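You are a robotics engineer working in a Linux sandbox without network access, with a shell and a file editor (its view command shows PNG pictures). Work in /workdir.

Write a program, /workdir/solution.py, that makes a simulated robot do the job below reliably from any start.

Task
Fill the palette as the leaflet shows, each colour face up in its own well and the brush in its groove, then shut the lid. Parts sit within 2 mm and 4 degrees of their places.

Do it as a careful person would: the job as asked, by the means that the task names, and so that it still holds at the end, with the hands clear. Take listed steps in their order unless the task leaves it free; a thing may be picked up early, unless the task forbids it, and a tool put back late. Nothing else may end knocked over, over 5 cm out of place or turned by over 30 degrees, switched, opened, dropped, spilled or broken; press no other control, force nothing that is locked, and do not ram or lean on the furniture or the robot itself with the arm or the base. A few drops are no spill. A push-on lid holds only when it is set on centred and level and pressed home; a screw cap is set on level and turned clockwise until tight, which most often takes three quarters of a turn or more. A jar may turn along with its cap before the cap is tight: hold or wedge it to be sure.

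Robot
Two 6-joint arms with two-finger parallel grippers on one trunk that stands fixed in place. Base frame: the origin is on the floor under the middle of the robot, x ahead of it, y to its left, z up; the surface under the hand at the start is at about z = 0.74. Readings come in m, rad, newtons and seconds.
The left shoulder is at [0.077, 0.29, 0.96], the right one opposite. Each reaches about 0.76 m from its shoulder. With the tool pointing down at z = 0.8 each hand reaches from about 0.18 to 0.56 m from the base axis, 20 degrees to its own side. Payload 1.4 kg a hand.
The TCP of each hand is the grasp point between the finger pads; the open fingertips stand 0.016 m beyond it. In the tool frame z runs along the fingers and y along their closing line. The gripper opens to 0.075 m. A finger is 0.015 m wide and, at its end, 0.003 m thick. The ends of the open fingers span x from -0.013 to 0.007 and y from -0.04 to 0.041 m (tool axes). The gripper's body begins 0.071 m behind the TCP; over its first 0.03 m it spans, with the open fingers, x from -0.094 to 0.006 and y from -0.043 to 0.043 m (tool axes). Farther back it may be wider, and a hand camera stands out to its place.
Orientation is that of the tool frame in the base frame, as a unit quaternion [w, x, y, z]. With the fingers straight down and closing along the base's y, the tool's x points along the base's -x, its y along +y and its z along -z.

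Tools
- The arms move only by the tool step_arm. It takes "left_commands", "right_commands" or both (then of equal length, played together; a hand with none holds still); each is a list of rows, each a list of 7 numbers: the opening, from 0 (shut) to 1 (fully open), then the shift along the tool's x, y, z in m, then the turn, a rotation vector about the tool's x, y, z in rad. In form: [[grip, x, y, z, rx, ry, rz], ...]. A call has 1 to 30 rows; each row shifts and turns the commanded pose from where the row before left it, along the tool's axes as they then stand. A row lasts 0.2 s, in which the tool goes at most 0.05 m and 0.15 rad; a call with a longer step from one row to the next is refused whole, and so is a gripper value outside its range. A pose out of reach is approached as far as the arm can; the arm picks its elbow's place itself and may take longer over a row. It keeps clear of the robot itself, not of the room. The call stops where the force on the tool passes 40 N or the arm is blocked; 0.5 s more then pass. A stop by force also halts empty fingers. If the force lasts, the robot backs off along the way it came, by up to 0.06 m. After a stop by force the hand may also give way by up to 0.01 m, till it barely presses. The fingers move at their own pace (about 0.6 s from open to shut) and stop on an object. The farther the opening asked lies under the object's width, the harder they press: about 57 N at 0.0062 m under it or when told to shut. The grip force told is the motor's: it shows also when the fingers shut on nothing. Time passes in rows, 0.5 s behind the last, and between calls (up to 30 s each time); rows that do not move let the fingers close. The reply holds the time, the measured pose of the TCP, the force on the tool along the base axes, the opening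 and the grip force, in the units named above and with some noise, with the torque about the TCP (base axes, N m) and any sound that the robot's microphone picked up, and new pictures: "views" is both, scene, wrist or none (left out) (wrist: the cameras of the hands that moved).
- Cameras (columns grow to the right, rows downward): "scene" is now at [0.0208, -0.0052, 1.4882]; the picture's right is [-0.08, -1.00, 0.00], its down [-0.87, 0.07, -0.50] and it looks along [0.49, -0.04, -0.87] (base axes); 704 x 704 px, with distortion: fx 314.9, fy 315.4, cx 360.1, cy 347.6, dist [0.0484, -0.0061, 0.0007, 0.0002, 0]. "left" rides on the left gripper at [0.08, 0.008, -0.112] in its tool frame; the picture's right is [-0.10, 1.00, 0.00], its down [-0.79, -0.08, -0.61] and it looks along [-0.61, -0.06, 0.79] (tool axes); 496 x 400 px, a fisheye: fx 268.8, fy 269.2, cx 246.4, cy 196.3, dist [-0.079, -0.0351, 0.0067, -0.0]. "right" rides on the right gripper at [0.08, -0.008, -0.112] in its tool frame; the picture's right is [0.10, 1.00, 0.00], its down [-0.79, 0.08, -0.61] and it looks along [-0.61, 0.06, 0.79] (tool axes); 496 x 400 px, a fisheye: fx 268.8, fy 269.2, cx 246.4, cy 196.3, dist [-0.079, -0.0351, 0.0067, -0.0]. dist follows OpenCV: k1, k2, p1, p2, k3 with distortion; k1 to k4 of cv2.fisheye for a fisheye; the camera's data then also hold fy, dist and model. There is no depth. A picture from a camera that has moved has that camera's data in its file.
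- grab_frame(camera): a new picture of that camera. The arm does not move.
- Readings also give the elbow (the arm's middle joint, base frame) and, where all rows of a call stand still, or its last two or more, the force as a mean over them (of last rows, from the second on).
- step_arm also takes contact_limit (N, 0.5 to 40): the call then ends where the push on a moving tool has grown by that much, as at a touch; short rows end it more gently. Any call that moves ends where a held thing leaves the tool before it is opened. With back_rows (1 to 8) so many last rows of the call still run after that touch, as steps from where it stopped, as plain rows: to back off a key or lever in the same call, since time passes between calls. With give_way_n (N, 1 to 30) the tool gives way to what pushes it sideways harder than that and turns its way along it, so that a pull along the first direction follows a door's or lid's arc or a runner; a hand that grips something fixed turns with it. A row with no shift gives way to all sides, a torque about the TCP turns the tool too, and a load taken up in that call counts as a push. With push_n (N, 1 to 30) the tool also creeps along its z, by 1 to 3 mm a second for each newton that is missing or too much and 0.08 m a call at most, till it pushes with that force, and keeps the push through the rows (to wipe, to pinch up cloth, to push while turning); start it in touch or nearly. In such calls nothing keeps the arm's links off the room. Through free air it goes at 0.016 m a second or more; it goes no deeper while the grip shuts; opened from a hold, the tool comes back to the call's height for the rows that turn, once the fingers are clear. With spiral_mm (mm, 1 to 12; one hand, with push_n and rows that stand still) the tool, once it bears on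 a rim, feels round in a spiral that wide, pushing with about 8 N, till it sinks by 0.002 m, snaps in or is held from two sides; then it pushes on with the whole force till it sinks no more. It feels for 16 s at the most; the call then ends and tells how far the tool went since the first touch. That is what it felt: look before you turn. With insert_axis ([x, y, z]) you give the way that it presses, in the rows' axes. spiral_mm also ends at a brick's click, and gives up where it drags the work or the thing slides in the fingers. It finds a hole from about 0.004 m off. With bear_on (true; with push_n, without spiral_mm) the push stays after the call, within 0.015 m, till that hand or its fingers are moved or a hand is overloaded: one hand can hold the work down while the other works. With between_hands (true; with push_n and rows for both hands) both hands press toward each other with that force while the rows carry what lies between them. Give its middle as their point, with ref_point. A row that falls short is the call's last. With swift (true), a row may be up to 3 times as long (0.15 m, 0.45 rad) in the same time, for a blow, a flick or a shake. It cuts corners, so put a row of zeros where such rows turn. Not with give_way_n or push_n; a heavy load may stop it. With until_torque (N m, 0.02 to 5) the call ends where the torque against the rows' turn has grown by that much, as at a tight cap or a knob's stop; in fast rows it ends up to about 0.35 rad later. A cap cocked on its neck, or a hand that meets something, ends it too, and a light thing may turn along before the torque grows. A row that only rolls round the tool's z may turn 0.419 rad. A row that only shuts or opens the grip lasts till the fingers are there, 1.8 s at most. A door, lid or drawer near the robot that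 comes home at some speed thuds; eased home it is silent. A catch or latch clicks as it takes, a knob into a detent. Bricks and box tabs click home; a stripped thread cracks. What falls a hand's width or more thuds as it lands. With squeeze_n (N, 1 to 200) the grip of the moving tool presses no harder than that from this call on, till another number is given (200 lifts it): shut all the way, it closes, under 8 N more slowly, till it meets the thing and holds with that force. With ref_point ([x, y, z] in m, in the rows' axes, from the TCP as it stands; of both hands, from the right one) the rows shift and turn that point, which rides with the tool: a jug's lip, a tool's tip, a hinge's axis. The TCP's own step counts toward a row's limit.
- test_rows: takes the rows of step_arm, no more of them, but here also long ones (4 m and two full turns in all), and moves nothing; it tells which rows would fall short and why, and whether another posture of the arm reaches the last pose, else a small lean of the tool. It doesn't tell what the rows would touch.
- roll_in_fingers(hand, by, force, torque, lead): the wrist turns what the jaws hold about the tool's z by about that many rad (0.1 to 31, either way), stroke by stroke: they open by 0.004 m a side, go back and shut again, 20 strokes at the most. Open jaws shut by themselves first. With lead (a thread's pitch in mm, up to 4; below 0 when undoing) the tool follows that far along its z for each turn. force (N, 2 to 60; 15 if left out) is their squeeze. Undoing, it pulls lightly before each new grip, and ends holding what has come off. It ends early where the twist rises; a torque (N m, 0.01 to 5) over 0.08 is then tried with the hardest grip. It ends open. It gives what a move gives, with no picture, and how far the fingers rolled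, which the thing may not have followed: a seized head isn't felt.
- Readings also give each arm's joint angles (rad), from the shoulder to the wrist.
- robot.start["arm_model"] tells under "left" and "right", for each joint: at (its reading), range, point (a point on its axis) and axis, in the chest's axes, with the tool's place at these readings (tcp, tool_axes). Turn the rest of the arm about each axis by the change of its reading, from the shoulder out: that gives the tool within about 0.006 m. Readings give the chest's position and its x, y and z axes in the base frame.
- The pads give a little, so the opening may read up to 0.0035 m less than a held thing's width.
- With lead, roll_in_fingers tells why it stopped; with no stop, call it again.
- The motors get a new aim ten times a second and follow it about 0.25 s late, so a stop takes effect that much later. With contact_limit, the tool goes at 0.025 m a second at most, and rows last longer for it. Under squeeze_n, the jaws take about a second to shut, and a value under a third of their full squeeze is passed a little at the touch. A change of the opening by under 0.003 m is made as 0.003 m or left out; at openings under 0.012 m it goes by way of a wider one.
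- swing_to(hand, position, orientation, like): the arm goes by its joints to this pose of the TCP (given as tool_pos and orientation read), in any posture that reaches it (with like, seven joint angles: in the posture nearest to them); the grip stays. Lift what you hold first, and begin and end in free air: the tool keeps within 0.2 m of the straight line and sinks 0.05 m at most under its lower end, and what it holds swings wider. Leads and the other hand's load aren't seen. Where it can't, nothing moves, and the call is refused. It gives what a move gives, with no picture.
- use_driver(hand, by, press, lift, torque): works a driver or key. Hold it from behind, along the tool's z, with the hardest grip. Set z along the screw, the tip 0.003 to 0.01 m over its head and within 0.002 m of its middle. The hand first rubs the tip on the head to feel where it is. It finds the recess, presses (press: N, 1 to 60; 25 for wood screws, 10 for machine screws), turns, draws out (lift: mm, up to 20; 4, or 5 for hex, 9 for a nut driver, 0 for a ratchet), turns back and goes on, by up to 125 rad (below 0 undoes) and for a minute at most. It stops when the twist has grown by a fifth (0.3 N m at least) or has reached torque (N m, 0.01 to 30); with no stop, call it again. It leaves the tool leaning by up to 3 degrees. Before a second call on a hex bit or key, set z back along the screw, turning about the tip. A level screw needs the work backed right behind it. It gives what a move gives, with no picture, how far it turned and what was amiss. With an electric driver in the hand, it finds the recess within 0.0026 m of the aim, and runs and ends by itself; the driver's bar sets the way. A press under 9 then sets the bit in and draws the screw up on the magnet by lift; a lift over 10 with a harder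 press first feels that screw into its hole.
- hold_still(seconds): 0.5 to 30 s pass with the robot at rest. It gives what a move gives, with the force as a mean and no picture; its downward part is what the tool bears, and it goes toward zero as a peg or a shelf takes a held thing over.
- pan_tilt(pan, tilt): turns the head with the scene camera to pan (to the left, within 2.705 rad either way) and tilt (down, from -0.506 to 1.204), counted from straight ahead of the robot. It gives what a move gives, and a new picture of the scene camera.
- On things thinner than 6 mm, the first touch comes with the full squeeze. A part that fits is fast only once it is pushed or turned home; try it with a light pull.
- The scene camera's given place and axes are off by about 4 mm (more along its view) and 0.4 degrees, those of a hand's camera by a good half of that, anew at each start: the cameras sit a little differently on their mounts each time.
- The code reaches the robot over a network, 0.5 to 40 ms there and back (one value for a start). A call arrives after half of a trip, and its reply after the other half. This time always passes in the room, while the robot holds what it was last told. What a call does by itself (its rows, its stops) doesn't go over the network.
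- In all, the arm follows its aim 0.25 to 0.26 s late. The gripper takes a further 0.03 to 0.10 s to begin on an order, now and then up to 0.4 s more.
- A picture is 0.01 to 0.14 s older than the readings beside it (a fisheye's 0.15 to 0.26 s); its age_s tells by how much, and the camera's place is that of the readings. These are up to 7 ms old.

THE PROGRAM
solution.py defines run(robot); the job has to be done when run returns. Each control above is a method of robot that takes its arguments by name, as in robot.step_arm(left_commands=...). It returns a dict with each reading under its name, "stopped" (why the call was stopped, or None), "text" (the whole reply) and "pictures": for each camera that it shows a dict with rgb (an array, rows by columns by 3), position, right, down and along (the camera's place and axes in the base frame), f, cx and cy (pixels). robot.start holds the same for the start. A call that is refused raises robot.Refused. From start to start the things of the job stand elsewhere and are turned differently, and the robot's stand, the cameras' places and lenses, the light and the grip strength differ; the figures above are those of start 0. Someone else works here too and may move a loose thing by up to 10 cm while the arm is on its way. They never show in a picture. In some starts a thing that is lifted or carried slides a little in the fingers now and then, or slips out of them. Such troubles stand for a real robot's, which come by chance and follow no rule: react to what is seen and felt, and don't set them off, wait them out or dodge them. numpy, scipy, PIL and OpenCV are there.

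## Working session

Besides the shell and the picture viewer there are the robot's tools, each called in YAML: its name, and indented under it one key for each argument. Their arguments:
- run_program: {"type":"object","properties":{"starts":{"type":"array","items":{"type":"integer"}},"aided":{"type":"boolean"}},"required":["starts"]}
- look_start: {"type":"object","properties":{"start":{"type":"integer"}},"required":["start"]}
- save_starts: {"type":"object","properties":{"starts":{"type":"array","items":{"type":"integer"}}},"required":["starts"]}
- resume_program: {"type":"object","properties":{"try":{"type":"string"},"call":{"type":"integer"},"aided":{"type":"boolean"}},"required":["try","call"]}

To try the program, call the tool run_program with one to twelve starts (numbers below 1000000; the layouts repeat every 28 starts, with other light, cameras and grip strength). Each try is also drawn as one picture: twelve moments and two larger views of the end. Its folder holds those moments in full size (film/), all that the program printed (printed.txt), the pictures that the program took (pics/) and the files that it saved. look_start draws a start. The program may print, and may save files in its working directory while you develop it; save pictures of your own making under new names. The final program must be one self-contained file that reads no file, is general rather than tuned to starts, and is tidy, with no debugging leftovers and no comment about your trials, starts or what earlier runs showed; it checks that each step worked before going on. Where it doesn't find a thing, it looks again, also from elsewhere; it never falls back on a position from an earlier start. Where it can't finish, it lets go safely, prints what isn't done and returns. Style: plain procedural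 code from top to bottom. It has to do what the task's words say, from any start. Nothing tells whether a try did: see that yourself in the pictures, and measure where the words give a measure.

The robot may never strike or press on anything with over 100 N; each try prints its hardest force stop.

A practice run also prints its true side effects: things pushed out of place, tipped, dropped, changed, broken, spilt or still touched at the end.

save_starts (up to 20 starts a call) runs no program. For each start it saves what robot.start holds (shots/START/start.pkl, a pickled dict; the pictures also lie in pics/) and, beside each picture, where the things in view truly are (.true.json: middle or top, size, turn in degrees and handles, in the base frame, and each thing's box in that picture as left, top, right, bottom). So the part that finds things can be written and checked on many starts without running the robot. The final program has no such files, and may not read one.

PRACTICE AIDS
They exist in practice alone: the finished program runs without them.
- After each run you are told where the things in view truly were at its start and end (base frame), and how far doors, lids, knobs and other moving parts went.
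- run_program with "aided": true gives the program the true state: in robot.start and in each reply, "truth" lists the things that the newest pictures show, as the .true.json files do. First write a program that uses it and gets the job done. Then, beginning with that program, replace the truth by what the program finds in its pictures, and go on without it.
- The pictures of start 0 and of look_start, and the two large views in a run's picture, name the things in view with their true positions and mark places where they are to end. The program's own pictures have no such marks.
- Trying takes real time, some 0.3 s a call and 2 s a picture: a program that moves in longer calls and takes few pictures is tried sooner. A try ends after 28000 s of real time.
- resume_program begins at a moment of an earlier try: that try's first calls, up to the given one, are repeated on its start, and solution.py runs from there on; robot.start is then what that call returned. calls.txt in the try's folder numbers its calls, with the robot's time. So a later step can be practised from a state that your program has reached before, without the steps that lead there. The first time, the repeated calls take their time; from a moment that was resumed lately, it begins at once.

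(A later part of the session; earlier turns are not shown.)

run_program:
  starts: [237,16,183,141,209,36,38,40,43,45]
  aided: true

```text
start 237: the program ran to its end; ended at 1475 s after 1244 calls; force stops 1, the hardest at 40 N; side effects: none; picture: runs/042_start237/film.png
truly, at the start (base frame, m): palette case middle [0.587, -0.06, 0.745], turned 176.0 degrees; round colour pan middle [0.48, 0.247, 0.748], turned -93.0 degrees; round colour pan middle [0.537, -0.34, 0.748], turned -85.0 degrees; round colour pan middle [0.544, 0.176, 0.748], turned -93.0 degrees; round colour pan middle [0.473, 0.112, 0.748], turned -93.0 degrees; round colour pan middle [0.477, 0.18, 0.748], turned -93.0 degrees; round colour pan middle [0.548, 0.244, 0.748], turned -93.0 degrees; round colour pan middle [0.519, -0.265, 0.748], turned -16.0 degrees; round colour pan middle [0.541, 0.109, 0.748], turned -93.0 degrees; oblong powder pan middle [0.478, -0.449, 0.748], turned -85.0 degrees; oblong powder pan middle [0.545, -0.428, 0.748], turned -85.0 degrees; double-ended brush middle [0.465, -0.322, 0.756], turned -85.0 degrees; palette lid middle [0.58, -0.151, 0.81], turned to 108.7 degrees (shut 0.0, open 108.0); face cloth middle [0.546, 0.416, 0.758], its own corners [[0.644, 0.504, 0.756], [0.455, 0.505, 0.747], [0.446, 0.353, 0.747], [0.644, 0.326, 0.751]], 39% lying open; face cloth tray middle [0.545, 0.415, 0.76], turned -90.0 degrees; pan and brush tray middle [0.505, -0.361, 0.748], turned -85.0 degrees
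truly, at the end (base frame, m): palette case middle [0.547, -0.062, 0.745], turned 175.0 degrees; round colour pan middle [0.635, -0.105, 0.75], turned -88.0 degrees; round colour pan middle [0.595, -0.102, 0.75], turned -98.0 degrees; round colour pan middle [0.555, -0.098, 0.75], turned 33.0 degrees; round colour pan middle [0.515, -0.095, 0.75], turned 165.0 degrees; round colour pan middle [0.638, -0.065, 0.75], turned -87.0 degrees; round colour pan middle [0.598, -0.062, 0.75], turned -65.0 degrees; round colour pan middle [0.558, -0.058, 0.75], turned 6.0 degrees; round colour pan middle [0.519, -0.055, 0.75], turned -16.0 degrees; oblong powder pan middle [0.462, -0.09, 0.75], turned -5.0 degrees; oblong powder pan middle [0.465, -0.051, 0.75], turned -5.0 degrees; double-ended brush middle [0.55, -0.02, 0.751], turned 177.0 degrees; pan and brush tray middle [0.505, -0.361, 0.748], turned -85.0 degrees; face cloth middle [0.546, 0.416, 0.758], its own corners [[0.644, 0.504, 0.756], [0.455, 0.505, 0.747], [0.446, 0.353, 0.747], [0.644, 0.326, 0.751]], 39% lying open; face cloth tray middle [0.545, 0.415, 0.76], turned -90.0 degrees; pressed pan tray middle [0.51, 0.178, 0.745], turned -93.0 degrees
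truly, parts that move: palette lid turns from 0 (shut) to 108 (open) degrees: 108.7 at the start, -0 to 110 on the way, -0 at the end

start 16: the program ran to its end; ended at 1042 s after 872 calls; force stops 0; side effects: none; picture: runs/042_start16/film.png
truly, at the start (base frame, m): palette case middle [0.428, 0.06, 0.745], turned 9.0 degrees; round colour pan middle [0.434, 0.389, 0.748], turned -88.0 degrees; round colour pan middle [0.49, -0.179, 0.748], turned -83.0 degrees; round colour pan middle [0.504, 0.323, 0.748], turned -88.0 degrees; round colour pan middle [0.438, 0.253, 0.748], turned -88.0 degrees; round colour pan middle [0.436, 0.321, 0.748], turned -88.0 degrees; round colour pan middle [0.502, 0.391, 0.748], turned -88.0 degrees; round colour pan middle [0.482, -0.113, 0.748], turned -83.0 degrees; round colour pan middle [0.506, 0.255, 0.748], turned -88.0 degrees; oblong powder pan middle [0.435, -0.29, 0.748], turned -83.0 degrees; oblong powder pan middle [0.501, -0.266, 0.748], turned -83.0 degrees; double-ended brush middle [0.417, -0.163, 0.756], turned -83.0 degrees; palette lid middle [0.414, 0.15, 0.81], turned to 108.7 degrees (shut 0.0, open 108.0); pressed pan tray middle [0.47, 0.322, 0.745], turned -88.0 degrees; pan and brush tray middle [0.459, -0.201, 0.748], turned -83.0 degrees; face cloth middle [0.496, 0.566, 0.758], its own corners [[0.594, 0.654, 0.756], [0.405, 0.655, 0.747], [0.396, 0.503, 0.747], [0.594, 0.476, 0.751]], 39% lying open
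truly, at the end (base frame, m): palette case middle [0.428, 0.06, 0.745], turned 9.0 degrees; round colour pan middle [0.333, 0.081, 0.75], turned 107.0 degrees; round colour pan middle [0.372, 0.087, 0.75], turned 20.0 degrees; round colour pan middle [0.412, 0.093, 0.75], turned 161.0 degrees; round colour pan middle [0.452, 0.1, 0.75], turned 171.0 degrees; round colour pan middle [0.339, 0.041, 0.75], turned -133.0 degrees; round colour pan middle [0.379, 0.048, 0.75], turned -161.0 degrees; round colour pan middle [0.419, 0.054, 0.75], turned -103.0 degrees; round colour pan middle [0.458, 0.06, 0.75], turned 126.0 degrees; oblong powder pan middle [0.504, 0.108, 0.75], turned -171.0 degrees; oblong powder pan middle [0.511, 0.069, 0.75], turned -171.0 degrees; double-ended brush middle [0.436, 0.02, 0.751], turned -171.0 degrees; pressed pan tray middle [0.47, 0.322, 0.745], turned -88.0 degrees; face cloth middle [0.496, 0.566, 0.758], its own corners [[0.594, 0.654, 0.756], [0.405, 0.655, 0.747], [0.396, 0.503, 0.747], [0.594, 0.476, 0.751]], 39% lying open; face cloth tray middle [0.495, 0.565, 0.76], turned -90.0 degrees; pan and brush tray middle [0.459, -0.201, 0.748], turned -83.0 degrees
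truly, parts that move: palette lid turns from 0 (shut) to 108 (open) degrees: 108.7 at the start, -0 to 109.4 on the way, -0 at the end

start 183: the program ran to its end; ended at 1111 s after 908 calls; force stops 0; side effects: none; picture: runs/042_start183/film.png
truly, at the start (base frame, m): palette case middle [0.446, -0.165, 0.745], turned -170.0 degrees; round colour pan middle [0.429, 0.212, 0.748], turned -99.0 degrees; round colour pan middle [0.51, -0.39, 0.748], turned -92.0 degrees; round colour pan middle [0.487, 0.135, 0.748], turned -99.0 degrees; round colour pan middle [0.409, 0.078, 0.748], turned -99.0 degrees; round colour pan middle [0.419, 0.145, 0.748], turned -99.0 degrees; round colour pan middle [0.497, 0.202, 0.748], turned -99.0 degrees; round colour pan middle [0.495, -0.319, 0.748], turned 18.0 degrees; round colour pan middle [0.477, 0.068, 0.748], turned -99.0 degrees; oblong powder pan middle [0.438, -0.491, 0.748], turned -92.0 degrees; oblong powder pan middle [0.507, -0.478, 0.748], turned -92.0 degrees; double-ended brush middle [0.44, -0.363, 0.756], turned -92.0 degrees; palette lid middle [0.462, -0.255, 0.81], turned to 108.7 degrees (shut 0.0, open 108.0); face cloth middle [0.496, 0.366, 0.758], its own corners [[0.594, 0.454, 0.756], [0.405, 0.455, 0.747], [0.396, 0.303, 0.747], [0.594, 0.276, 0.751]], 39% lying open; face cloth tray middle [0.495, 0.365, 0.76], turned -90.0 degrees; pan and brush tray middle [0.475, -0.407, 0.748], turned -92.0 degrees
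truly, at the end (base frame, m): palette case middle [0.445, -0.166, 0.745], turned -170.0 degrees; round colour pan middle [0.541, -0.184, 0.75], turned 80.0 degrees; round colour pan middle [0.503, -0.191, 0.75], turned -159.0 degrees; round colour pan middle [0.462, -0.199, 0.75], turned -158.0 degrees; round colour pan middle [0.422, -0.206, 0.75], turned 66.0 degrees; round colour pan middle [0.534, -0.144, 0.75], turned -130.0 degrees; round colour pan middle [0.495, -0.152, 0.75], turned -103.0 degrees; round colour pan middle [0.455, -0.159, 0.75], turned -172.0 degrees; round colour pan middle [0.416, -0.167, 0.75], turned -140.0 degrees; oblong powder pan middle [0.37, -0.214, 0.75], turned 10.0 degrees; oblong powder pan middle [0.363, -0.176, 0.75], turned 11.0 degrees; double-ended brush middle [0.439, -0.125, 0.751], turned -170.0 degrees; pan and brush tray middle [0.475, -0.407, 0.748], turned -91.0 degrees; face cloth middle [0.496, 0.366, 0.758], its own corners [[0.594, 0.454, 0.756], [0.405, 0.455, 0.747], [0.396, 0.303, 0.747], [0.594, 0.276, 0.751]], 39% lying open; face cloth tray middle [0.495, 0.365, 0.76], turned -90.0 degrees; palette lid middle [0.445, -0.164, 0.759], turned to -0.0 degrees (shut 0.0, open 108.0)
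truly, parts that move: palette lid turns from 0 (shut) to 108 (open) degrees: 108.7 at the start, -0 to 109.4 on the way, -0 at the end

start 141: the program ran to its end; ended at 881 s after 737 calls; force stops 0; side effects: none; picture: runs/042_start141/film.png
truly, at the start (base frame, m): palette case middle [0.466, -0.015, 0.745], turned -85.0 degrees; round colour pan middle [0.418, 0.297, 0.748], turned -88.0 degrees; round colour pan middle [0.497, -0.292, 0.748], turned -90.0 degrees; round colour pan middle [0.488, 0.231, 0.748], turned -88.0 degrees; round colour pan middle [0.423, 0.161, 0.748], turned -88.0 degrees; round colour pan middle [0.42, 0.229, 0.748], turned -88.0 degrees; round colour pan middle [0.486, 0.299, 0.748], turned -88.0 degrees; round colour pan middle [0.497, -0.225, 0.748], turned -90.0 degrees; round colour pan middle [0.491, 0.163, 0.748], turned -88.0 degrees; oblong powder pan middle [0.428, -0.395, 0.748], turned -90.0 degrees; oblong powder pan middle [0.497, -0.38, 0.748], turned -90.0 degrees; double-ended brush middle [0.427, -0.267, 0.756], turned -90.0 degrees; face cloth middle [0.496, 0.466, 0.758], its own corners [[0.594, 0.554, 0.756], [0.405, 0.555, 0.747], [0.396, 0.403, 0.747], [0.594, 0.376, 0.751]], 39% lying open; palette lid middle [0.557, -0.007, 0.81], turned to 108.4 degrees (shut 0.0, open 108.0); face cloth tray middle [0.495, 0.465, 0.76], turned -90.0 degrees; pan and brush tray middle [0.463, -0.31, 0.748], turned -90.0 degrees
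truly, at the end (base frame, m): palette case middle [0.466, -0.016, 0.745], turned -85.0 degrees; round colour pan middle [0.493, 0.077, 0.75], turned 158.0 degrees; round colour pan middle [0.497, 0.038, 0.75], turned -86.0 degrees; round colour pan middle [0.5, -0.003, 0.75], turned -97.0 degrees; round colour pan middle [0.504, -0.043, 0.75], turned -119.0 degrees; round colour pan middle [0.453, 0.074, 0.75], turned -174.0 degrees; round colour pan middle [0.457, 0.034, 0.75], turned 116.0 degrees; round colour pan middle [0.46, -0.006, 0.75], turned -62.0 degrees; round colour pan middle [0.464, -0.045, 0.75], turned 174.0 degrees; oblong powder pan middle [0.509, -0.096, 0.75], turned -85.0 degrees; oblong powder pan middle [0.469, -0.099, 0.75], turned -85.0 degrees; double-ended brush middle [0.424, -0.018, 0.751], turned -84.0 degrees; face cloth middle [0.496, 0.466, 0.758], its own corners [[0.594, 0.554, 0.756], [0.405, 0.555, 0.747], [0.396, 0.403, 0.747], [0.594, 0.376, 0.751]], 39% lying open; face cloth tray middle [0.495, 0.465, 0.76], turned -90.0 degrees; pan and brush tray middle [0.463, -0.31, 0.748], turned -90.0 degrees; pressed pan tray middle [0.454, 0.23, 0.745], turned -88.0 degrees
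truly, parts that move: palette lid turns from 0 (shut) to 108 (open) degrees: 108.4 at the start, -0 to 109 on the way, -0 at the end

start 209: the program ran to its end; ended at 1543 s after 1253 calls; force stops 0; side effects: none; picture: runs/042_start209/film.png
truly, at the start (base frame, m): palette case middle [0.587, -0.06, 0.745], turned 176.0 degrees; round colour pan middle [0.48, 0.247, 0.748], turned -93.0 degrees; round colour pan middle [0.537, -0.34, 0.748], turned -85.0 degrees; round colour pan middle [0.544, 0.176, 0.748], turned -93.0 degrees; round colour pan middle [0.473, 0.112, 0.748], turned -93.0 degrees; round colour pan middle [0.477, 0.18, 0.748], turned -93.0 degrees; round colour pan middle [0.548, 0.244, 0.748], turned -93.0 degrees; round colour pan middle [0.519, -0.265, 0.748], turned -16.0 degrees; round colour pan middle [0.541, 0.109, 0.748], turned -93.0 degrees; oblong powder pan middle [0.478, -0.449, 0.748], turned -85.0 degrees; oblong powder pan middle [0.545, -0.428, 0.748], turned -85.0 degrees; double-ended brush middle [0.465, -0.322, 0.756], turned -85.0 degrees; palette lid middle [0.58, -0.151, 0.81], turned to 108.7 degrees (shut 0.0, open 108.0); face cloth middle [0.546, 0.416, 0.758], its own corners [[0.644, 0.504, 0.756], [0.455, 0.505, 0.747], [0.446, 0.353, 0.747], [0.644, 0.326, 0.751]], 39% lying open; face cloth tray middle [0.545, 0.415, 0.76], turned -90.0 degrees; pan and brush tray middle [0.505, -0.361, 0.748], turned -85.0 degrees
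truly, at the end (base frame, m): palette case middle [0.544, -0.064, 0.745], turned 175.0 degrees; round colour pan middle [0.632, -0.107, 0.75], turned -86.0 degrees; round colour pan middle [0.592, -0.103, 0.75], turned -98.0 degrees; round colour pan middle [0.552, -0.1, 0.75], turned 25.0 degrees; round colour pan middle [0.512, -0.097, 0.75], turned 157.0 degrees; round colour pan middle [0.635, -0.067, 0.75], turned -128.0 degrees; round colour pan middle [0.595, -0.063, 0.75], turned 19.0 degrees; round colour pan middle [0.555, -0.06, 0.75], turned 17.0 degrees; round colour pan middle [0.515, -0.057, 0.75], turned 61.0 degrees; oblong powder pan middle [0.459, -0.092, 0.75], turned -4.0 degrees; oblong powder pan middle [0.462, -0.053, 0.75], turned -5.0 degrees; double-ended brush middle [0.547, -0.022, 0.751], turned 176.0 degrees; pan and brush tray middle [0.505, -0.361, 0.748], turned -84.0 degrees; face cloth middle [0.546, 0.416, 0.758], its own corners [[0.644, 0.504, 0.756], [0.455, 0.505, 0.747], [0.446, 0.353, 0.747], [0.644, 0.326, 0.751]], 39% lying open; face cloth tray middle [0.545, 0.415, 0.76], turned -90.0 degrees; pressed pan tray middle [0.511, 0.178, 0.745], turned -93.0 degrees
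truly, parts that move: palette lid turns from 0 (shut) to 108 (open) degrees: 108.7 at the start, -0 to 110 on the way, -0 at the end

start 36: the program ran to its end; ended at 939 s after 774 calls; force stops 0; side effects: none; picture: runs/042_start36/film.png
truly, at the start (base frame, m): palette case middle [0.466, 0.033, 0.745], turned -17.0 degrees; round colour pan middle [0.41, 0.397, 0.748], turned -86.0 degrees; round colour pan middle [0.5, -0.201, 0.748], turned -86.0 degrees; round colour pan middle [0.482, 0.334, 0.748], turned -86.0 degrees; round colour pan middle [0.419, 0.262, 0.748], turned -86.0 degrees; round colour pan middle [0.414, 0.33, 0.748], turned -86.0 degrees; round colour pan middle [0.478, 0.402, 0.748], turned -86.0 degrees; round colour pan middle [0.495, -0.134, 0.748], turned -86.0 degrees; round colour pan middle [0.486, 0.266, 0.748], turned -86.0 degrees; oblong powder pan middle [0.437, -0.308, 0.748], turned -86.0 degrees; oblong powder pan middle [0.505, -0.288, 0.748], turned -86.0 degrees; double-ended brush middle [0.428, -0.18, 0.756], turned -86.0 degrees; palette lid middle [0.492, 0.12, 0.81], turned to 108.7 degrees (shut 0.0, open 108.0); pressed pan tray middle [0.448, 0.332, 0.745], turned -86.0 degrees; pan and brush tray middle [0.467, -0.221, 0.748], turned -86.0 degrees
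truly, at the end (base frame, m): palette case middle [0.423, 0.03, 0.745], turned -17.0 degrees; round colour pan middle [0.345, 0.091, 0.75], turned -128.0 degrees; round colour pan middle [0.384, 0.079, 0.75], turned -6.0 degrees; round colour pan middle [0.423, 0.067, 0.75], turned -152.0 degrees; round colour pan middle [0.461, 0.055, 0.75], turned 138.0 degrees; round colour pan middle [0.334, 0.052, 0.75], turned -103.0 degrees; round colour pan middle [0.372, 0.041, 0.75], turned -174.0 degrees; round colour pan middle [0.411, 0.029, 0.75], turned 142.0 degrees; round colour pan middle [0.449, 0.018, 0.75], turned 3.0 degrees; oblong powder pan middle [0.512, 0.039, 0.75], turned -17.0 degrees; oblong powder pan middle [0.5, 0.002, 0.75], turned -17.0 degrees; double-ended brush middle [0.412, -0.01, 0.751], turned 163.0 degrees; pressed pan tray middle [0.448, 0.332, 0.745], turned -86.0 degrees; face cloth middle [0.496, 0.566, 0.758], its own corners [[0.594, 0.654, 0.756], [0.405, 0.655, 0.747], [0.396, 0.503, 0.747], [0.594, 0.476, 0.751]], 39% lying open; face cloth tray middle [0.495, 0.565, 0.76], turned -90.0 degrees; pan and brush tray middle [0.467, -0.221, 0.748], turned -86.0 degrees
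truly, parts that move: palette lid turns from 0 (shut) to 108 (open) degrees: 108.7 at the start, -0 to 110 on the way, -0 at the end

start 38: the program ran to its end; ended at 1179 s after 975 calls; force stops 0; side effects: none; picture: runs/042_start38/film.png
truly, at the start (base frame, m): palette case middle [0.478, 0.019, 0.745], turned 1.0 degrees; round colour pan middle [0.468, 0.354, 0.748], turned -88.0 degrees; round colour pan middle [0.548, -0.24, 0.748], turned -88.0 degrees; round colour pan middle [0.537, 0.288, 0.748], turned -88.0 degrees; round colour pan middle [0.471, 0.218, 0.748], turned -88.0 degrees; round colour pan middle [0.469, 0.286, 0.748], turned -88.0 degrees; round colour pan middle [0.535, 0.356, 0.748], turned -88.0 degrees; round colour pan middle [0.526, -0.182, 0.748], turned 167.0 degrees; round colour pan middle [0.539, 0.22, 0.748], turned -88.0 degrees; oblong powder pan middle [0.482, -0.345, 0.748], turned -88.0 degrees; oblong powder pan middle [0.55, -0.328, 0.748], turned -88.0 degrees; double-ended brush middle [0.477, -0.217, 0.756], turned -88.0 degrees; face cloth middle [0.546, 0.516, 0.758], its own corners [[0.644, 0.604, 0.756], [0.455, 0.605, 0.747], [0.446, 0.453, 0.747], [0.644, 0.426, 0.751]], 39% lying open; pan and brush tray middle [0.514, -0.259, 0.748], turned -88.0 degrees; face cloth tray middle [0.545, 0.515, 0.76], turned -90.0 degrees; pressed pan tray middle [0.503, 0.287, 0.745], turned -88.0 degrees
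truly, at the end (base frame, m): palette case middle [0.441, 0.018, 0.745], turned 2.0 degrees; round colour pan middle [0.349, 0.05, 0.75], turned 168.0 degrees; round colour pan middle [0.389, 0.052, 0.75], turned 3.0 degrees; round colour pan middle [0.428, 0.053, 0.75], turned -78.0 degrees; round colour pan middle [0.469, 0.054, 0.75], turned 37.0 degrees; round colour pan middle [0.351, 0.01, 0.75], turned -83.0 degrees; round colour pan middle [0.39, 0.011, 0.75], turned -20.0 degrees; round colour pan middle [0.431, 0.013, 0.75], turned 155.0 degrees; round colour pan middle [0.47, 0.015, 0.75], turned -94.0 degrees; oblong powder pan middle [0.522, 0.056, 0.75], turned -178.0 degrees; oblong powder pan middle [0.524, 0.016, 0.75], turned 2.0 degrees; double-ended brush middle [0.444, -0.024, 0.751], turned -177.0 degrees; face cloth middle [0.546, 0.516, 0.758], its own corners [[0.644, 0.604, 0.756], [0.455, 0.605, 0.747], [0.446, 0.453, 0.747], [0.644, 0.426, 0.751]], 39% lying open; face cloth tray middle [0.545, 0.515, 0.76], turned -90.0 degrees; pressed pan tray middle [0.503, 0.287, 0.745], turned -88.0 degrees; pan and brush tray middle [0.514, -0.259, 0.748], turned -88.0 degrees
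truly, parts that move: palette lid turns from 0 (shut) to 108 (open) degrees: 108.7 at the start, -0 to 110 on the way, -0 at the end

start 40: the program ran to its end; ended at 1657 s after 1398 calls; force stops 0; side effects: none; picture: runs/042_start40/film.png
truly, at the start (base frame, m): palette case middle [0.511, -0.012, 0.745], turned -23.0 degrees; round colour pan middle [0.431, 0.279, 0.748], turned -92.0 degrees; round colour pan middle [0.504, -0.287, 0.748], turned -90.0 degrees; round colour pan middle [0.497, 0.209, 0.748], turned -92.0 degrees; round colour pan middle [0.428, 0.143, 0.748], turned -92.0 degrees; round colour pan middle [0.429, 0.211, 0.748], turned -92.0 degrees; round colour pan middle [0.499, 0.277, 0.748], turned -92.0 degrees; round colour pan middle [0.488, -0.237, 0.748], turned 117.0 degrees; round colour pan middle [0.496, 0.142, 0.748], turned -92.0 degrees; oblong powder pan middle [0.435, -0.39, 0.748], turned -90.0 degrees; oblong powder pan middle [0.504, -0.375, 0.748], turned -90.0 degrees; double-ended brush middle [0.434, -0.262, 0.756], turned -90.0 degrees; pressed pan tray middle [0.463, 0.21, 0.745], turned -92.0 degrees; palette lid middle [0.547, 0.071, 0.81], turned to 108.7 degrees (shut 0.0, open 108.0); pan and brush tray middle [0.47, -0.305, 0.748], turned -90.0 degrees; face cloth middle [0.496, 0.466, 0.758], its own corners [[0.594, 0.554, 0.756], [0.405, 0.555, 0.747], [0.396, 0.403, 0.747], [0.594, 0.376, 0.751]], 39% lying open
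truly, at the end (base frame, m): palette case middle [0.544, -0.019, 0.745], turned -36.0 degrees; round colour pan middle [0.431, 0.275, 0.748], turned -93.0 degrees; round colour pan middle [0.504, -0.287, 0.748], turned -90.0 degrees; round colour pan middle [0.496, 0.203, 0.748], turned -92.0 degrees; round colour pan middle [0.354, 0.049, 0.744], turned -76.0 degrees; round colour pan middle [0.428, 0.206, 0.748], turned -92.0 degrees; round colour pan middle [0.499, 0.272, 0.748], turned -92.0 degrees; round colour pan middle [0.488, -0.237, 0.748], turned 117.0 degrees; round colour pan middle [0.494, 0.136, 0.748], turned -92.0 degrees; oblong powder pan middle [0.435, -0.39, 0.748], turned -90.0 degrees; oblong powder pan middle [0.504, -0.375, 0.748], turned -90.0 degrees; double-ended brush middle [0.434, -0.262, 0.756], turned -90.0 degrees; face cloth middle [0.496, 0.466, 0.758], its own corners [[0.594, 0.554, 0.756], [0.405, 0.555, 0.747], [0.396, 0.403, 0.747], [0.594, 0.376, 0.751]], 39% lying open; face cloth tray middle [0.495, 0.465, 0.76], turned -90.0 degrees; pan and brush tray middle [0.47, -0.305, 0.748], turned -90.0 degrees; pressed pan tray middle [0.462, 0.205, 0.745], turned -92.0 degrees
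truly, parts that move: palette lid turns from 0 (shut) to 108 (open) degrees: 108.7 at the start, 2.4 to 110 on the way, 2.5 at the end
Not done: purple, red, orange, pink, brown, blue, teal, green, yellow, cream, brush, shutting the lid

start 43: the program ran to its end; ended at 1168 s after 950 calls; force stops 0; side effects: none; picture: runs/042_start43/film.png
truly, at the start (base frame, m): palette case middle [0.446, -0.165, 0.745], turned -170.0 degrees; round colour pan middle [0.429, 0.212, 0.748], turned -99.0 degrees; round colour pan middle [0.51, -0.39, 0.748], turned -92.0 degrees; round colour pan middle [0.487, 0.135, 0.748], turned -99.0 degrees; round colour pan middle [0.409, 0.078, 0.748], turned -99.0 degrees; round colour pan middle [0.419, 0.145, 0.748], turned -99.0 degrees; round colour pan middle [0.497, 0.202, 0.748], turned -99.0 degrees; round colour pan middle [0.495, -0.319, 0.748], turned 18.0 degrees; round colour pan middle [0.477, 0.068, 0.748], turned -99.0 degrees; oblong powder pan middle [0.438, -0.491, 0.748], turned -92.0 degrees; oblong powder pan middle [0.507, -0.478, 0.748], turned -92.0 degrees; double-ended brush middle [0.44, -0.363, 0.756], turned -92.0 degrees; palette lid middle [0.462, -0.255, 0.81], turned to 108.7 degrees (shut 0.0, open 108.0); pressed pan tray middle [0.453, 0.14, 0.745], turned -99.0 degrees; pan and brush tray middle [0.475, -0.407, 0.748], turned -92.0 degrees; face cloth middle [0.496, 0.366, 0.758], its own corners [[0.594, 0.454, 0.756], [0.405, 0.455, 0.747], [0.396, 0.303, 0.747], [0.594, 0.276, 0.751]], 39% lying open
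truly, at the end (base frame, m): palette case middle [0.446, -0.165, 0.745], turned -170.0 degrees; round colour pan middle [0.542, -0.183, 0.75], turned 15.0 degrees; round colour pan middle [0.503, -0.191, 0.75], turned 96.0 degrees; round colour pan middle [0.463, -0.198, 0.75], turned -22.0 degrees; round colour pan middle [0.424, -0.205, 0.75], turned 66.0 degrees; round colour pan middle [0.535, -0.144, 0.75], turned -57.0 degrees; round colour pan middle [0.496, -0.152, 0.75], turned 112.0 degrees; round colour pan middle [0.456, -0.158, 0.75], turned -16.0 degrees; round colour pan middle [0.417, -0.166, 0.75], turned -122.0 degrees; oblong powder pan middle [0.371, -0.214, 0.75], turned 10.0 degrees; oblong powder pan middle [0.364, -0.176, 0.75], turned 10.0 degrees; double-ended brush middle [0.44, -0.124, 0.751], turned -169.0 degrees; pan and brush tray middle [0.475, -0.407, 0.748], turned -91.0 degrees; face cloth middle [0.496, 0.366, 0.758], its own corners [[0.594, 0.454, 0.756], [0.405, 0.455, 0.747], [0.396, 0.303, 0.747], [0.594, 0.276, 0.751]], 39% lying open; face cloth tray middle [0.495, 0.365, 0.76], turned -90.0 degrees; palette lid middle [0.446, -0.163, 0.759], turned to -0.0 degrees (shut 0.0, open 108.0)
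truly, parts that move: palette lid turns from 0 (shut) to 108 (open) degrees: 108.7 at the start, -0 to 109.1 on the way, -0 at the end

start 45: the program ran to its end; ended at 1353 s after 1129 calls; force stops 0; side effects: none; picture: runs/042_start45/film.png
truly, at the start (base frame, m): palette case middle [0.5, -0.115, 0.745], turned 173.0 degrees; round colour pan middle [0.456, 0.238, 0.748], turned -85.0 degrees; round colour pan middle [0.533, -0.331, 0.748], turned -89.0 degrees; round colour pan middle [0.53, 0.176, 0.748], turned -85.0 degrees; round colour pan middle [0.468, 0.103, 0.748], turned -85.0 degrees; round colour pan middle [0.462, 0.17, 0.748], turned -85.0 degrees; round colour pan middle [0.524, 0.244, 0.748], turned -85.0 degrees; round colour pan middle [0.532, -0.264, 0.748], turned -89.0 degrees; round colour pan middle [0.535, 0.108, 0.748], turned -85.0 degrees; oblong powder pan middle [0.467, -0.435, 0.748], turned -89.0 degrees; oblong powder pan middle [0.535, -0.419, 0.748], turned -89.0 degrees; double-ended brush middle [0.463, -0.307, 0.756], turned -89.0 degrees; palette lid middle [0.489, -0.205, 0.81], turned to 108.7 degrees (shut 0.0, open 108.0); pan and brush tray middle [0.5, -0.349, 0.748], turned -89.0 degrees; face cloth middle [0.546, 0.416, 0.758], its own corners [[0.644, 0.504, 0.756], [0.455, 0.505, 0.747], [0.446, 0.353, 0.747], [0.644, 0.326, 0.751]], 39% lying open; face cloth tray middle [0.545, 0.415, 0.76], turned -90.0 degrees
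truly, at the end (base frame, m): palette case middle [0.501, -0.115, 0.745], turned 173.0 degrees; round colour pan middle [0.587, -0.162, 0.75], turned -102.0 degrees; round colour pan middle [0.547, -0.155, 0.75], turned -86.0 degrees; round colour pan middle [0.507, -0.151, 0.75], turned -64.0 degrees; round colour pan middle [0.468, -0.146, 0.75], turned -32.0 degrees; round colour pan middle [0.591, -0.122, 0.75], turned -98.0 degrees; round colour pan middle [0.552, -0.116, 0.75], turned -107.0 degrees; round colour pan middle [0.512, -0.112, 0.75], turned 62.0 degrees; round colour pan middle [0.473, -0.107, 0.75], turned 115.0 degrees; oblong powder pan middle [0.414, -0.139, 0.75], turned -7.0 degrees; oblong powder pan middle [0.419, -0.1, 0.75], turned 173.0 degrees; double-ended brush middle [0.507, -0.074, 0.751], turned 173.0 degrees; pan and brush tray middle [0.5, -0.349, 0.748], turned -89.0 degrees; face cloth middle [0.546, 0.416, 0.758], its own corners [[0.644, 0.504, 0.756], [0.455, 0.505, 0.747], [0.446, 0.353, 0.747], [0.644, 0.326, 0.751]], 39% lying open; face cloth tray middle [0.545, 0.415, 0.76], turned -90.0 degrees; pressed pan tray middle [0.496, 0.173, 0.745], turned -85.0 degrees
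truly, parts that move: palette lid turns from 0 (shut) to 108 (open) degrees: 108.7 at the start, -0 to 110 on the way, -0 at the end
```

```bash
cd /workdir; cp -r src old/src_042; ls runs | tail -15; wc -l src/*.py; cat runs/042_start40/dev.txt | head -120
```

```text
041_start32
041_start35
041_start53
041_start54
042_start141
042_start16
042_start183
042_start209
042_start237
042_start36
042_start38
042_start40
042_start43
042_start45
solution_015.py
  163 src/a_head.py
  425 src/b_see.py
  322 src/c_plan.py
  208 src/d_move.py
  344 src/e_look.py
  436 src/f_job.py
   37 src/z_dev.py
 1935 total
#0 restated [0.14 -1.29 -0.11 | 0.1 0.0 0.1] joints 0.004
#0 restated [-1.78 -0.97 -0.89 | 0.1 -0.1 0.1] joints 0.009
#1 case at [ 0.51  -0.013] -23.0
#2 mount left [0.60 -9.22 4.29 | 0.0 -0.0 -0.0] 0.25
#3 mount left [3.47 6.69 -6.17 | -0.0 0.0 -0.0] 0.24
#4 mount left [4.35 9.89 -3.31 | -0.0 0.0 -0.0] 0.16
#5 mount left [2.84 -1.06 -5.16 | -0.0 0.0 0.0] 0.34
#6 mount left [3.21 4.52 -3.40 | -0.0 0.0 0.0] 0.78
#6 restated [-1.33 -0.27 0.71 | 0.0 0.0 0.0] joints 0.004
#7 mount right [0.62 1.72 1.62 | -0.0 0.0 0.0] 0.96
#8 mount right [0.64 1.70 1.68 | -0.0 0.0 0.0] 1.00
#9 mount right [0.62 1.70 1.67 | -0.0 0.0 0.0] 1.00
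#9 restated [-0.85 0.12 0.01 | 0.1 0.1 -0.1] joints 0.003
#9 hardest 12.1
#9 PULL right 1.2548130458403222 [-31.00 -4.84 13.93 | -116.4 116.4 20.5]
#10 watch 0.96 0.93
#11 watch 0.93 0.90
#12 watch 0.89 0.91
#15 pinched 0.0063
#15    [0. 0. 0.] [-0. -1. -2.] 0.0063 [ 0.6 -0.1  0.8]
#15    [-0.4  0.3  0.3] [-4. -1. -1.] 0.0063 [2.2 1.1 1.2]
#15    [-0.8  0.3  0.4] [-7. -1. -1.] 0.0063 [4.1 0.5 1.1]
#15    [-1.   0.4  0.6] [-11.  -1.  -1.] 0.0063 [4.1 1.  0.6]
#15    [-2.9  0.3  0.6] [-13.  -1.  -1.] 0.0063 [4.7 1.8 0.5]
#15    [-6.9  0.2  0.3] [-13.  -1.  -0.] 0.0063 [ 4.1  1.6 -0.7]
#15    [-10.5   0.4   0.6] [-13.  -1.  -0.] 0.0063 [ 5.   1.3 -0.5]
#15    [-15.7  -0.7   0.4] [-12.  -0.   0.] 0.0063 [3.8 1.6 0.1]
#15    [-19.5  -0.9   0.6] [-12.   0.   0.] 0.0063 [ 4.3  2.  -1.3]
#15    [-24.1  -1.1   0.5] [-12.   0.   1.] 0.0063 [ 4.2  1.4 -0.1]
#15    [-27.9  -1.1   0.5] [-12.   0.   1.] 0.0063 [3.  0.5 0.5]
#15    [-31.8  -1.    0.5] [-12.   0.   1.] 0.0063 [ 3.2  0.9 -1.1]
#15    [-35.   -1.2   0.7] [-13.   0.   1.] 0.0063 [ 5.9  3.  -0.5]
#15    [-39.8  -1.6   0.5] [-12.   1.   1.] 0.0063 [3.7 1.5 0.1]
#15    [-43.8  -2.2   0.7] [-12.   1.   1.] 0.0063 [ 3.4  2.1 -0.7]
#15 restated [0.30 -0.28 -0.20 | 0.1 -0.0 -0.0] joints 0.002
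#16 hardest 5.0
#17 head purple 0.95 [0.426 0.144]
#17 == purple left turn 0.0 lean 45 stop [21.3 13.9  3.1]
#18 spot purple 0.96
#18 skew [7.77 2.19 6.81 | 1.9 -0.3 0.0] aim [ 0.42  0.16  0.79 -1.75  0.79  0.  ]
#20 touch [44.19 -6.32 -8.41 | 0.0 0.4 -0.0] F 4.4 cmd [ -4.5   2.  -10.8]
#20 SETTLE STOP None [-0.011 -0.002 -0.017]
#20 restated [-1.03 -1.47 -0.79 | -0.1 -0.0 -0.1] joints 0.007
#21 head purple 1.06 [0.424 0.136]
#21 == purple left turn 0.0 lean 15 stop [27.3 16.1  3.1]
#21 NO ROUTE [0.25 0.45 0.93 0.5  0.   0.  ] [ 0.434  0.146  0.792 -2.094  0.262  0.   ]
#22 head purple 1.06 [0.424 0.136]
#22 == purple left turn 0.0 lean 5 stop [30.3 16.3  3.1]
#23 spot purple 0.98
#23 skew [3.15 -4.04 2.44 | -1.7 -0.2 0.0] aim [ 0.43  0.17  0.79  0.87 -0.09  0.  ]
#25 touch [1.13 0.36 -3.42 | -0.6 0.1 0.0] F 1.9 cmd [-1.4 -1.8 -6.9]
#26 round [-0.8 -0.2 -1.2] [4, 7]
#27 BAD GRIP 0.0
#27 restated [-0.94 0.05 0.09 | -0.0 -0.4 0.0] joints 0.002
#28 head purple 1.06 [0.414 0.122]
#28 == purple left turn 0.0 lean 5 stop [35.2 21.2  3.1]
#29 spot purple 0.98
#29 skew [2.13 -3.66 3.82 | -1.1 -0.2 -0.0] aim [ 0.41  0.16  0.79  1.4  -0.09  0.  ]
#31 touch [1.23 0.83 -3.74 | -0.3 0.4 0.0] F 4.5 cmd [ 0.4 -0.4 -8.5]
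#32 round [-1.8 -0.7 -0.3] [4, 7]
#33 BAD GRIP 0.0
#33 restated [-0.26 -0.14 0.10 | 0.0 -0.1 0.0] joints 0.002
#34 head purple 0.97 [0.414 0.114]
#35 search left 0.00 None
#36 spot case 0.55
#36 search left 0.00 None
#37 spot case 0.69
#37 search left 0.99 [0.43  0.098]
#38 search left 0.00 None
#39 search left 0.97 [0.429 0.09 ]
#39 restated [0.06 -0.53 -0.80 | 0.0 -0.0 0.1] joints 0.002
#40 search right 0.00 None
#41 search right 0.00 None
#42 search right 0.00 None
#43 search right 0.94 [0.423 0.119]
#44 search right 0.00 None
#44 restated [0.36 0.03 -0.10 | -0.1 0.1 0.1] joints 0.002
#44 no plan
#45 head purple 0.97 [0.414 0.116]
#45 == purple left turn 0.0 lean 15 stop [29.7 18.2  3.1]
#46 spot purple 0.98
#46 skew [18.94 9.76 7.54 | 1.5 -0.7 -0.0] aim [ 0.37  0.08  0.79 -1.92  0.26  0.  ]
#46 SETTLE STOP None [-0.004  0.018  0.013]
#46 restated [0.08 0.70 1.41 | 0.1 0.7 0.0] joints 0.013
#47 head case 0.15
#47 case at [ 0.542 -0.019] -36.0
#47 head purple 1.05 [0.414 0.124]
#47 == purple right turn 0.0 lean 35  [8.4 0.9 4.4]
#48 spot purple 0.98
#48 skew [3.68 2.48 3.40 | 0.1 -0.4 0.0] aim [0.41 0.12 0.79 1.05 0.61 0.  ]
#50 touch [-0.39 -0.15 -0.07 | -0.3 0.2 -0.0] F 3.4 cmd [ -1.5  -1.1 -10.3]
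#51 round [-0.7  1.2  1.1] [5, 10]
#52 shut 0.0306 [0.82 0.00 -0.30 | 0.0 -0.8 0.0] range 0.4
#53 watch 0.75 0.76
#54 watch 0.80 0.78
#55 watch 0.81 0.80
#56 case skew [0.37 3.48 2.27 | 0.4 -0.1 -1.5] 0.90 aim [ 0.59 -0.02  0.79  0.76  0.6   0.  ] cost 4.1
#57 SETTLE STOP None [-0.015 -0.005 -0.016]
#58 case skew [0.05 3.60 2.02 | 0.5 0.0 -1.4] 0.97 aim [ 0.59 -0.    0.79  0.91  0.64 -0.  ] cost 4.4
#59 SETTLE STOP None [-0.011 -0.007 -0.017]
#60 case skew [-2.08 4.54 2.11 | 0.5 0.1 -1.2] 0.91 aim [ 0.59 -0.01  0.79  0.91  0.73  0.  ] cost 6.8
#61 case skew [-1.33 5.07 3.47 | 0.9 0.1 -1.5] 0.89 aim [ 0.59 -0.01  0.79  0.39  0.82  0.01] cost 12.2
#62 watch 0.63 0.63
#63 watch 0.75 0.76
#64 watch 0.75 0.76
#65 case skew [-1.21 6.25 3.20 | 1.4 -0.8 -1.3] 0.91 aim [ 0.58 -0.01  0.79 -0.5   0.82  0.02] cost 22.1
#65 entry infeasible
#65 spot cost 12.7 9.6 2.5 right
#65 set down at [ 0.37 -0.08  0.74  0.    0.82  0.  ]
#66 hardest 12.0
#66 restated [0.17 -0.10 -0.30 | -0.1 0.1 -0.0] joints 0.002
#67 head purple 1.04 [ 0.369 -0.074]
#67 == purple right turn 0.0 lean 35  [7.  0.  4.6]
#68 spot purple 0.96
#68 skew [6.24 3.74 -3.62 | 0.2 -1.1 -0.0] aim [ 0.37 -0.07  0.79 -0.    0.61  0.  ]
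#70 touch [-3.28 -0.28 0.93 | 0.0 0.1 -0.0] F 8.3 cmd [-0.5 -1.3 -8.6]
#71 round [-0.3 -1.2 -0.5] [5, 9]
#72 shut 0.0306 [0.18 0.00 0.75 | 0.0 -0.1 0.0] range 2.1
#73 watch 0.70 0.72
#74 watch 0.72 0.73
```

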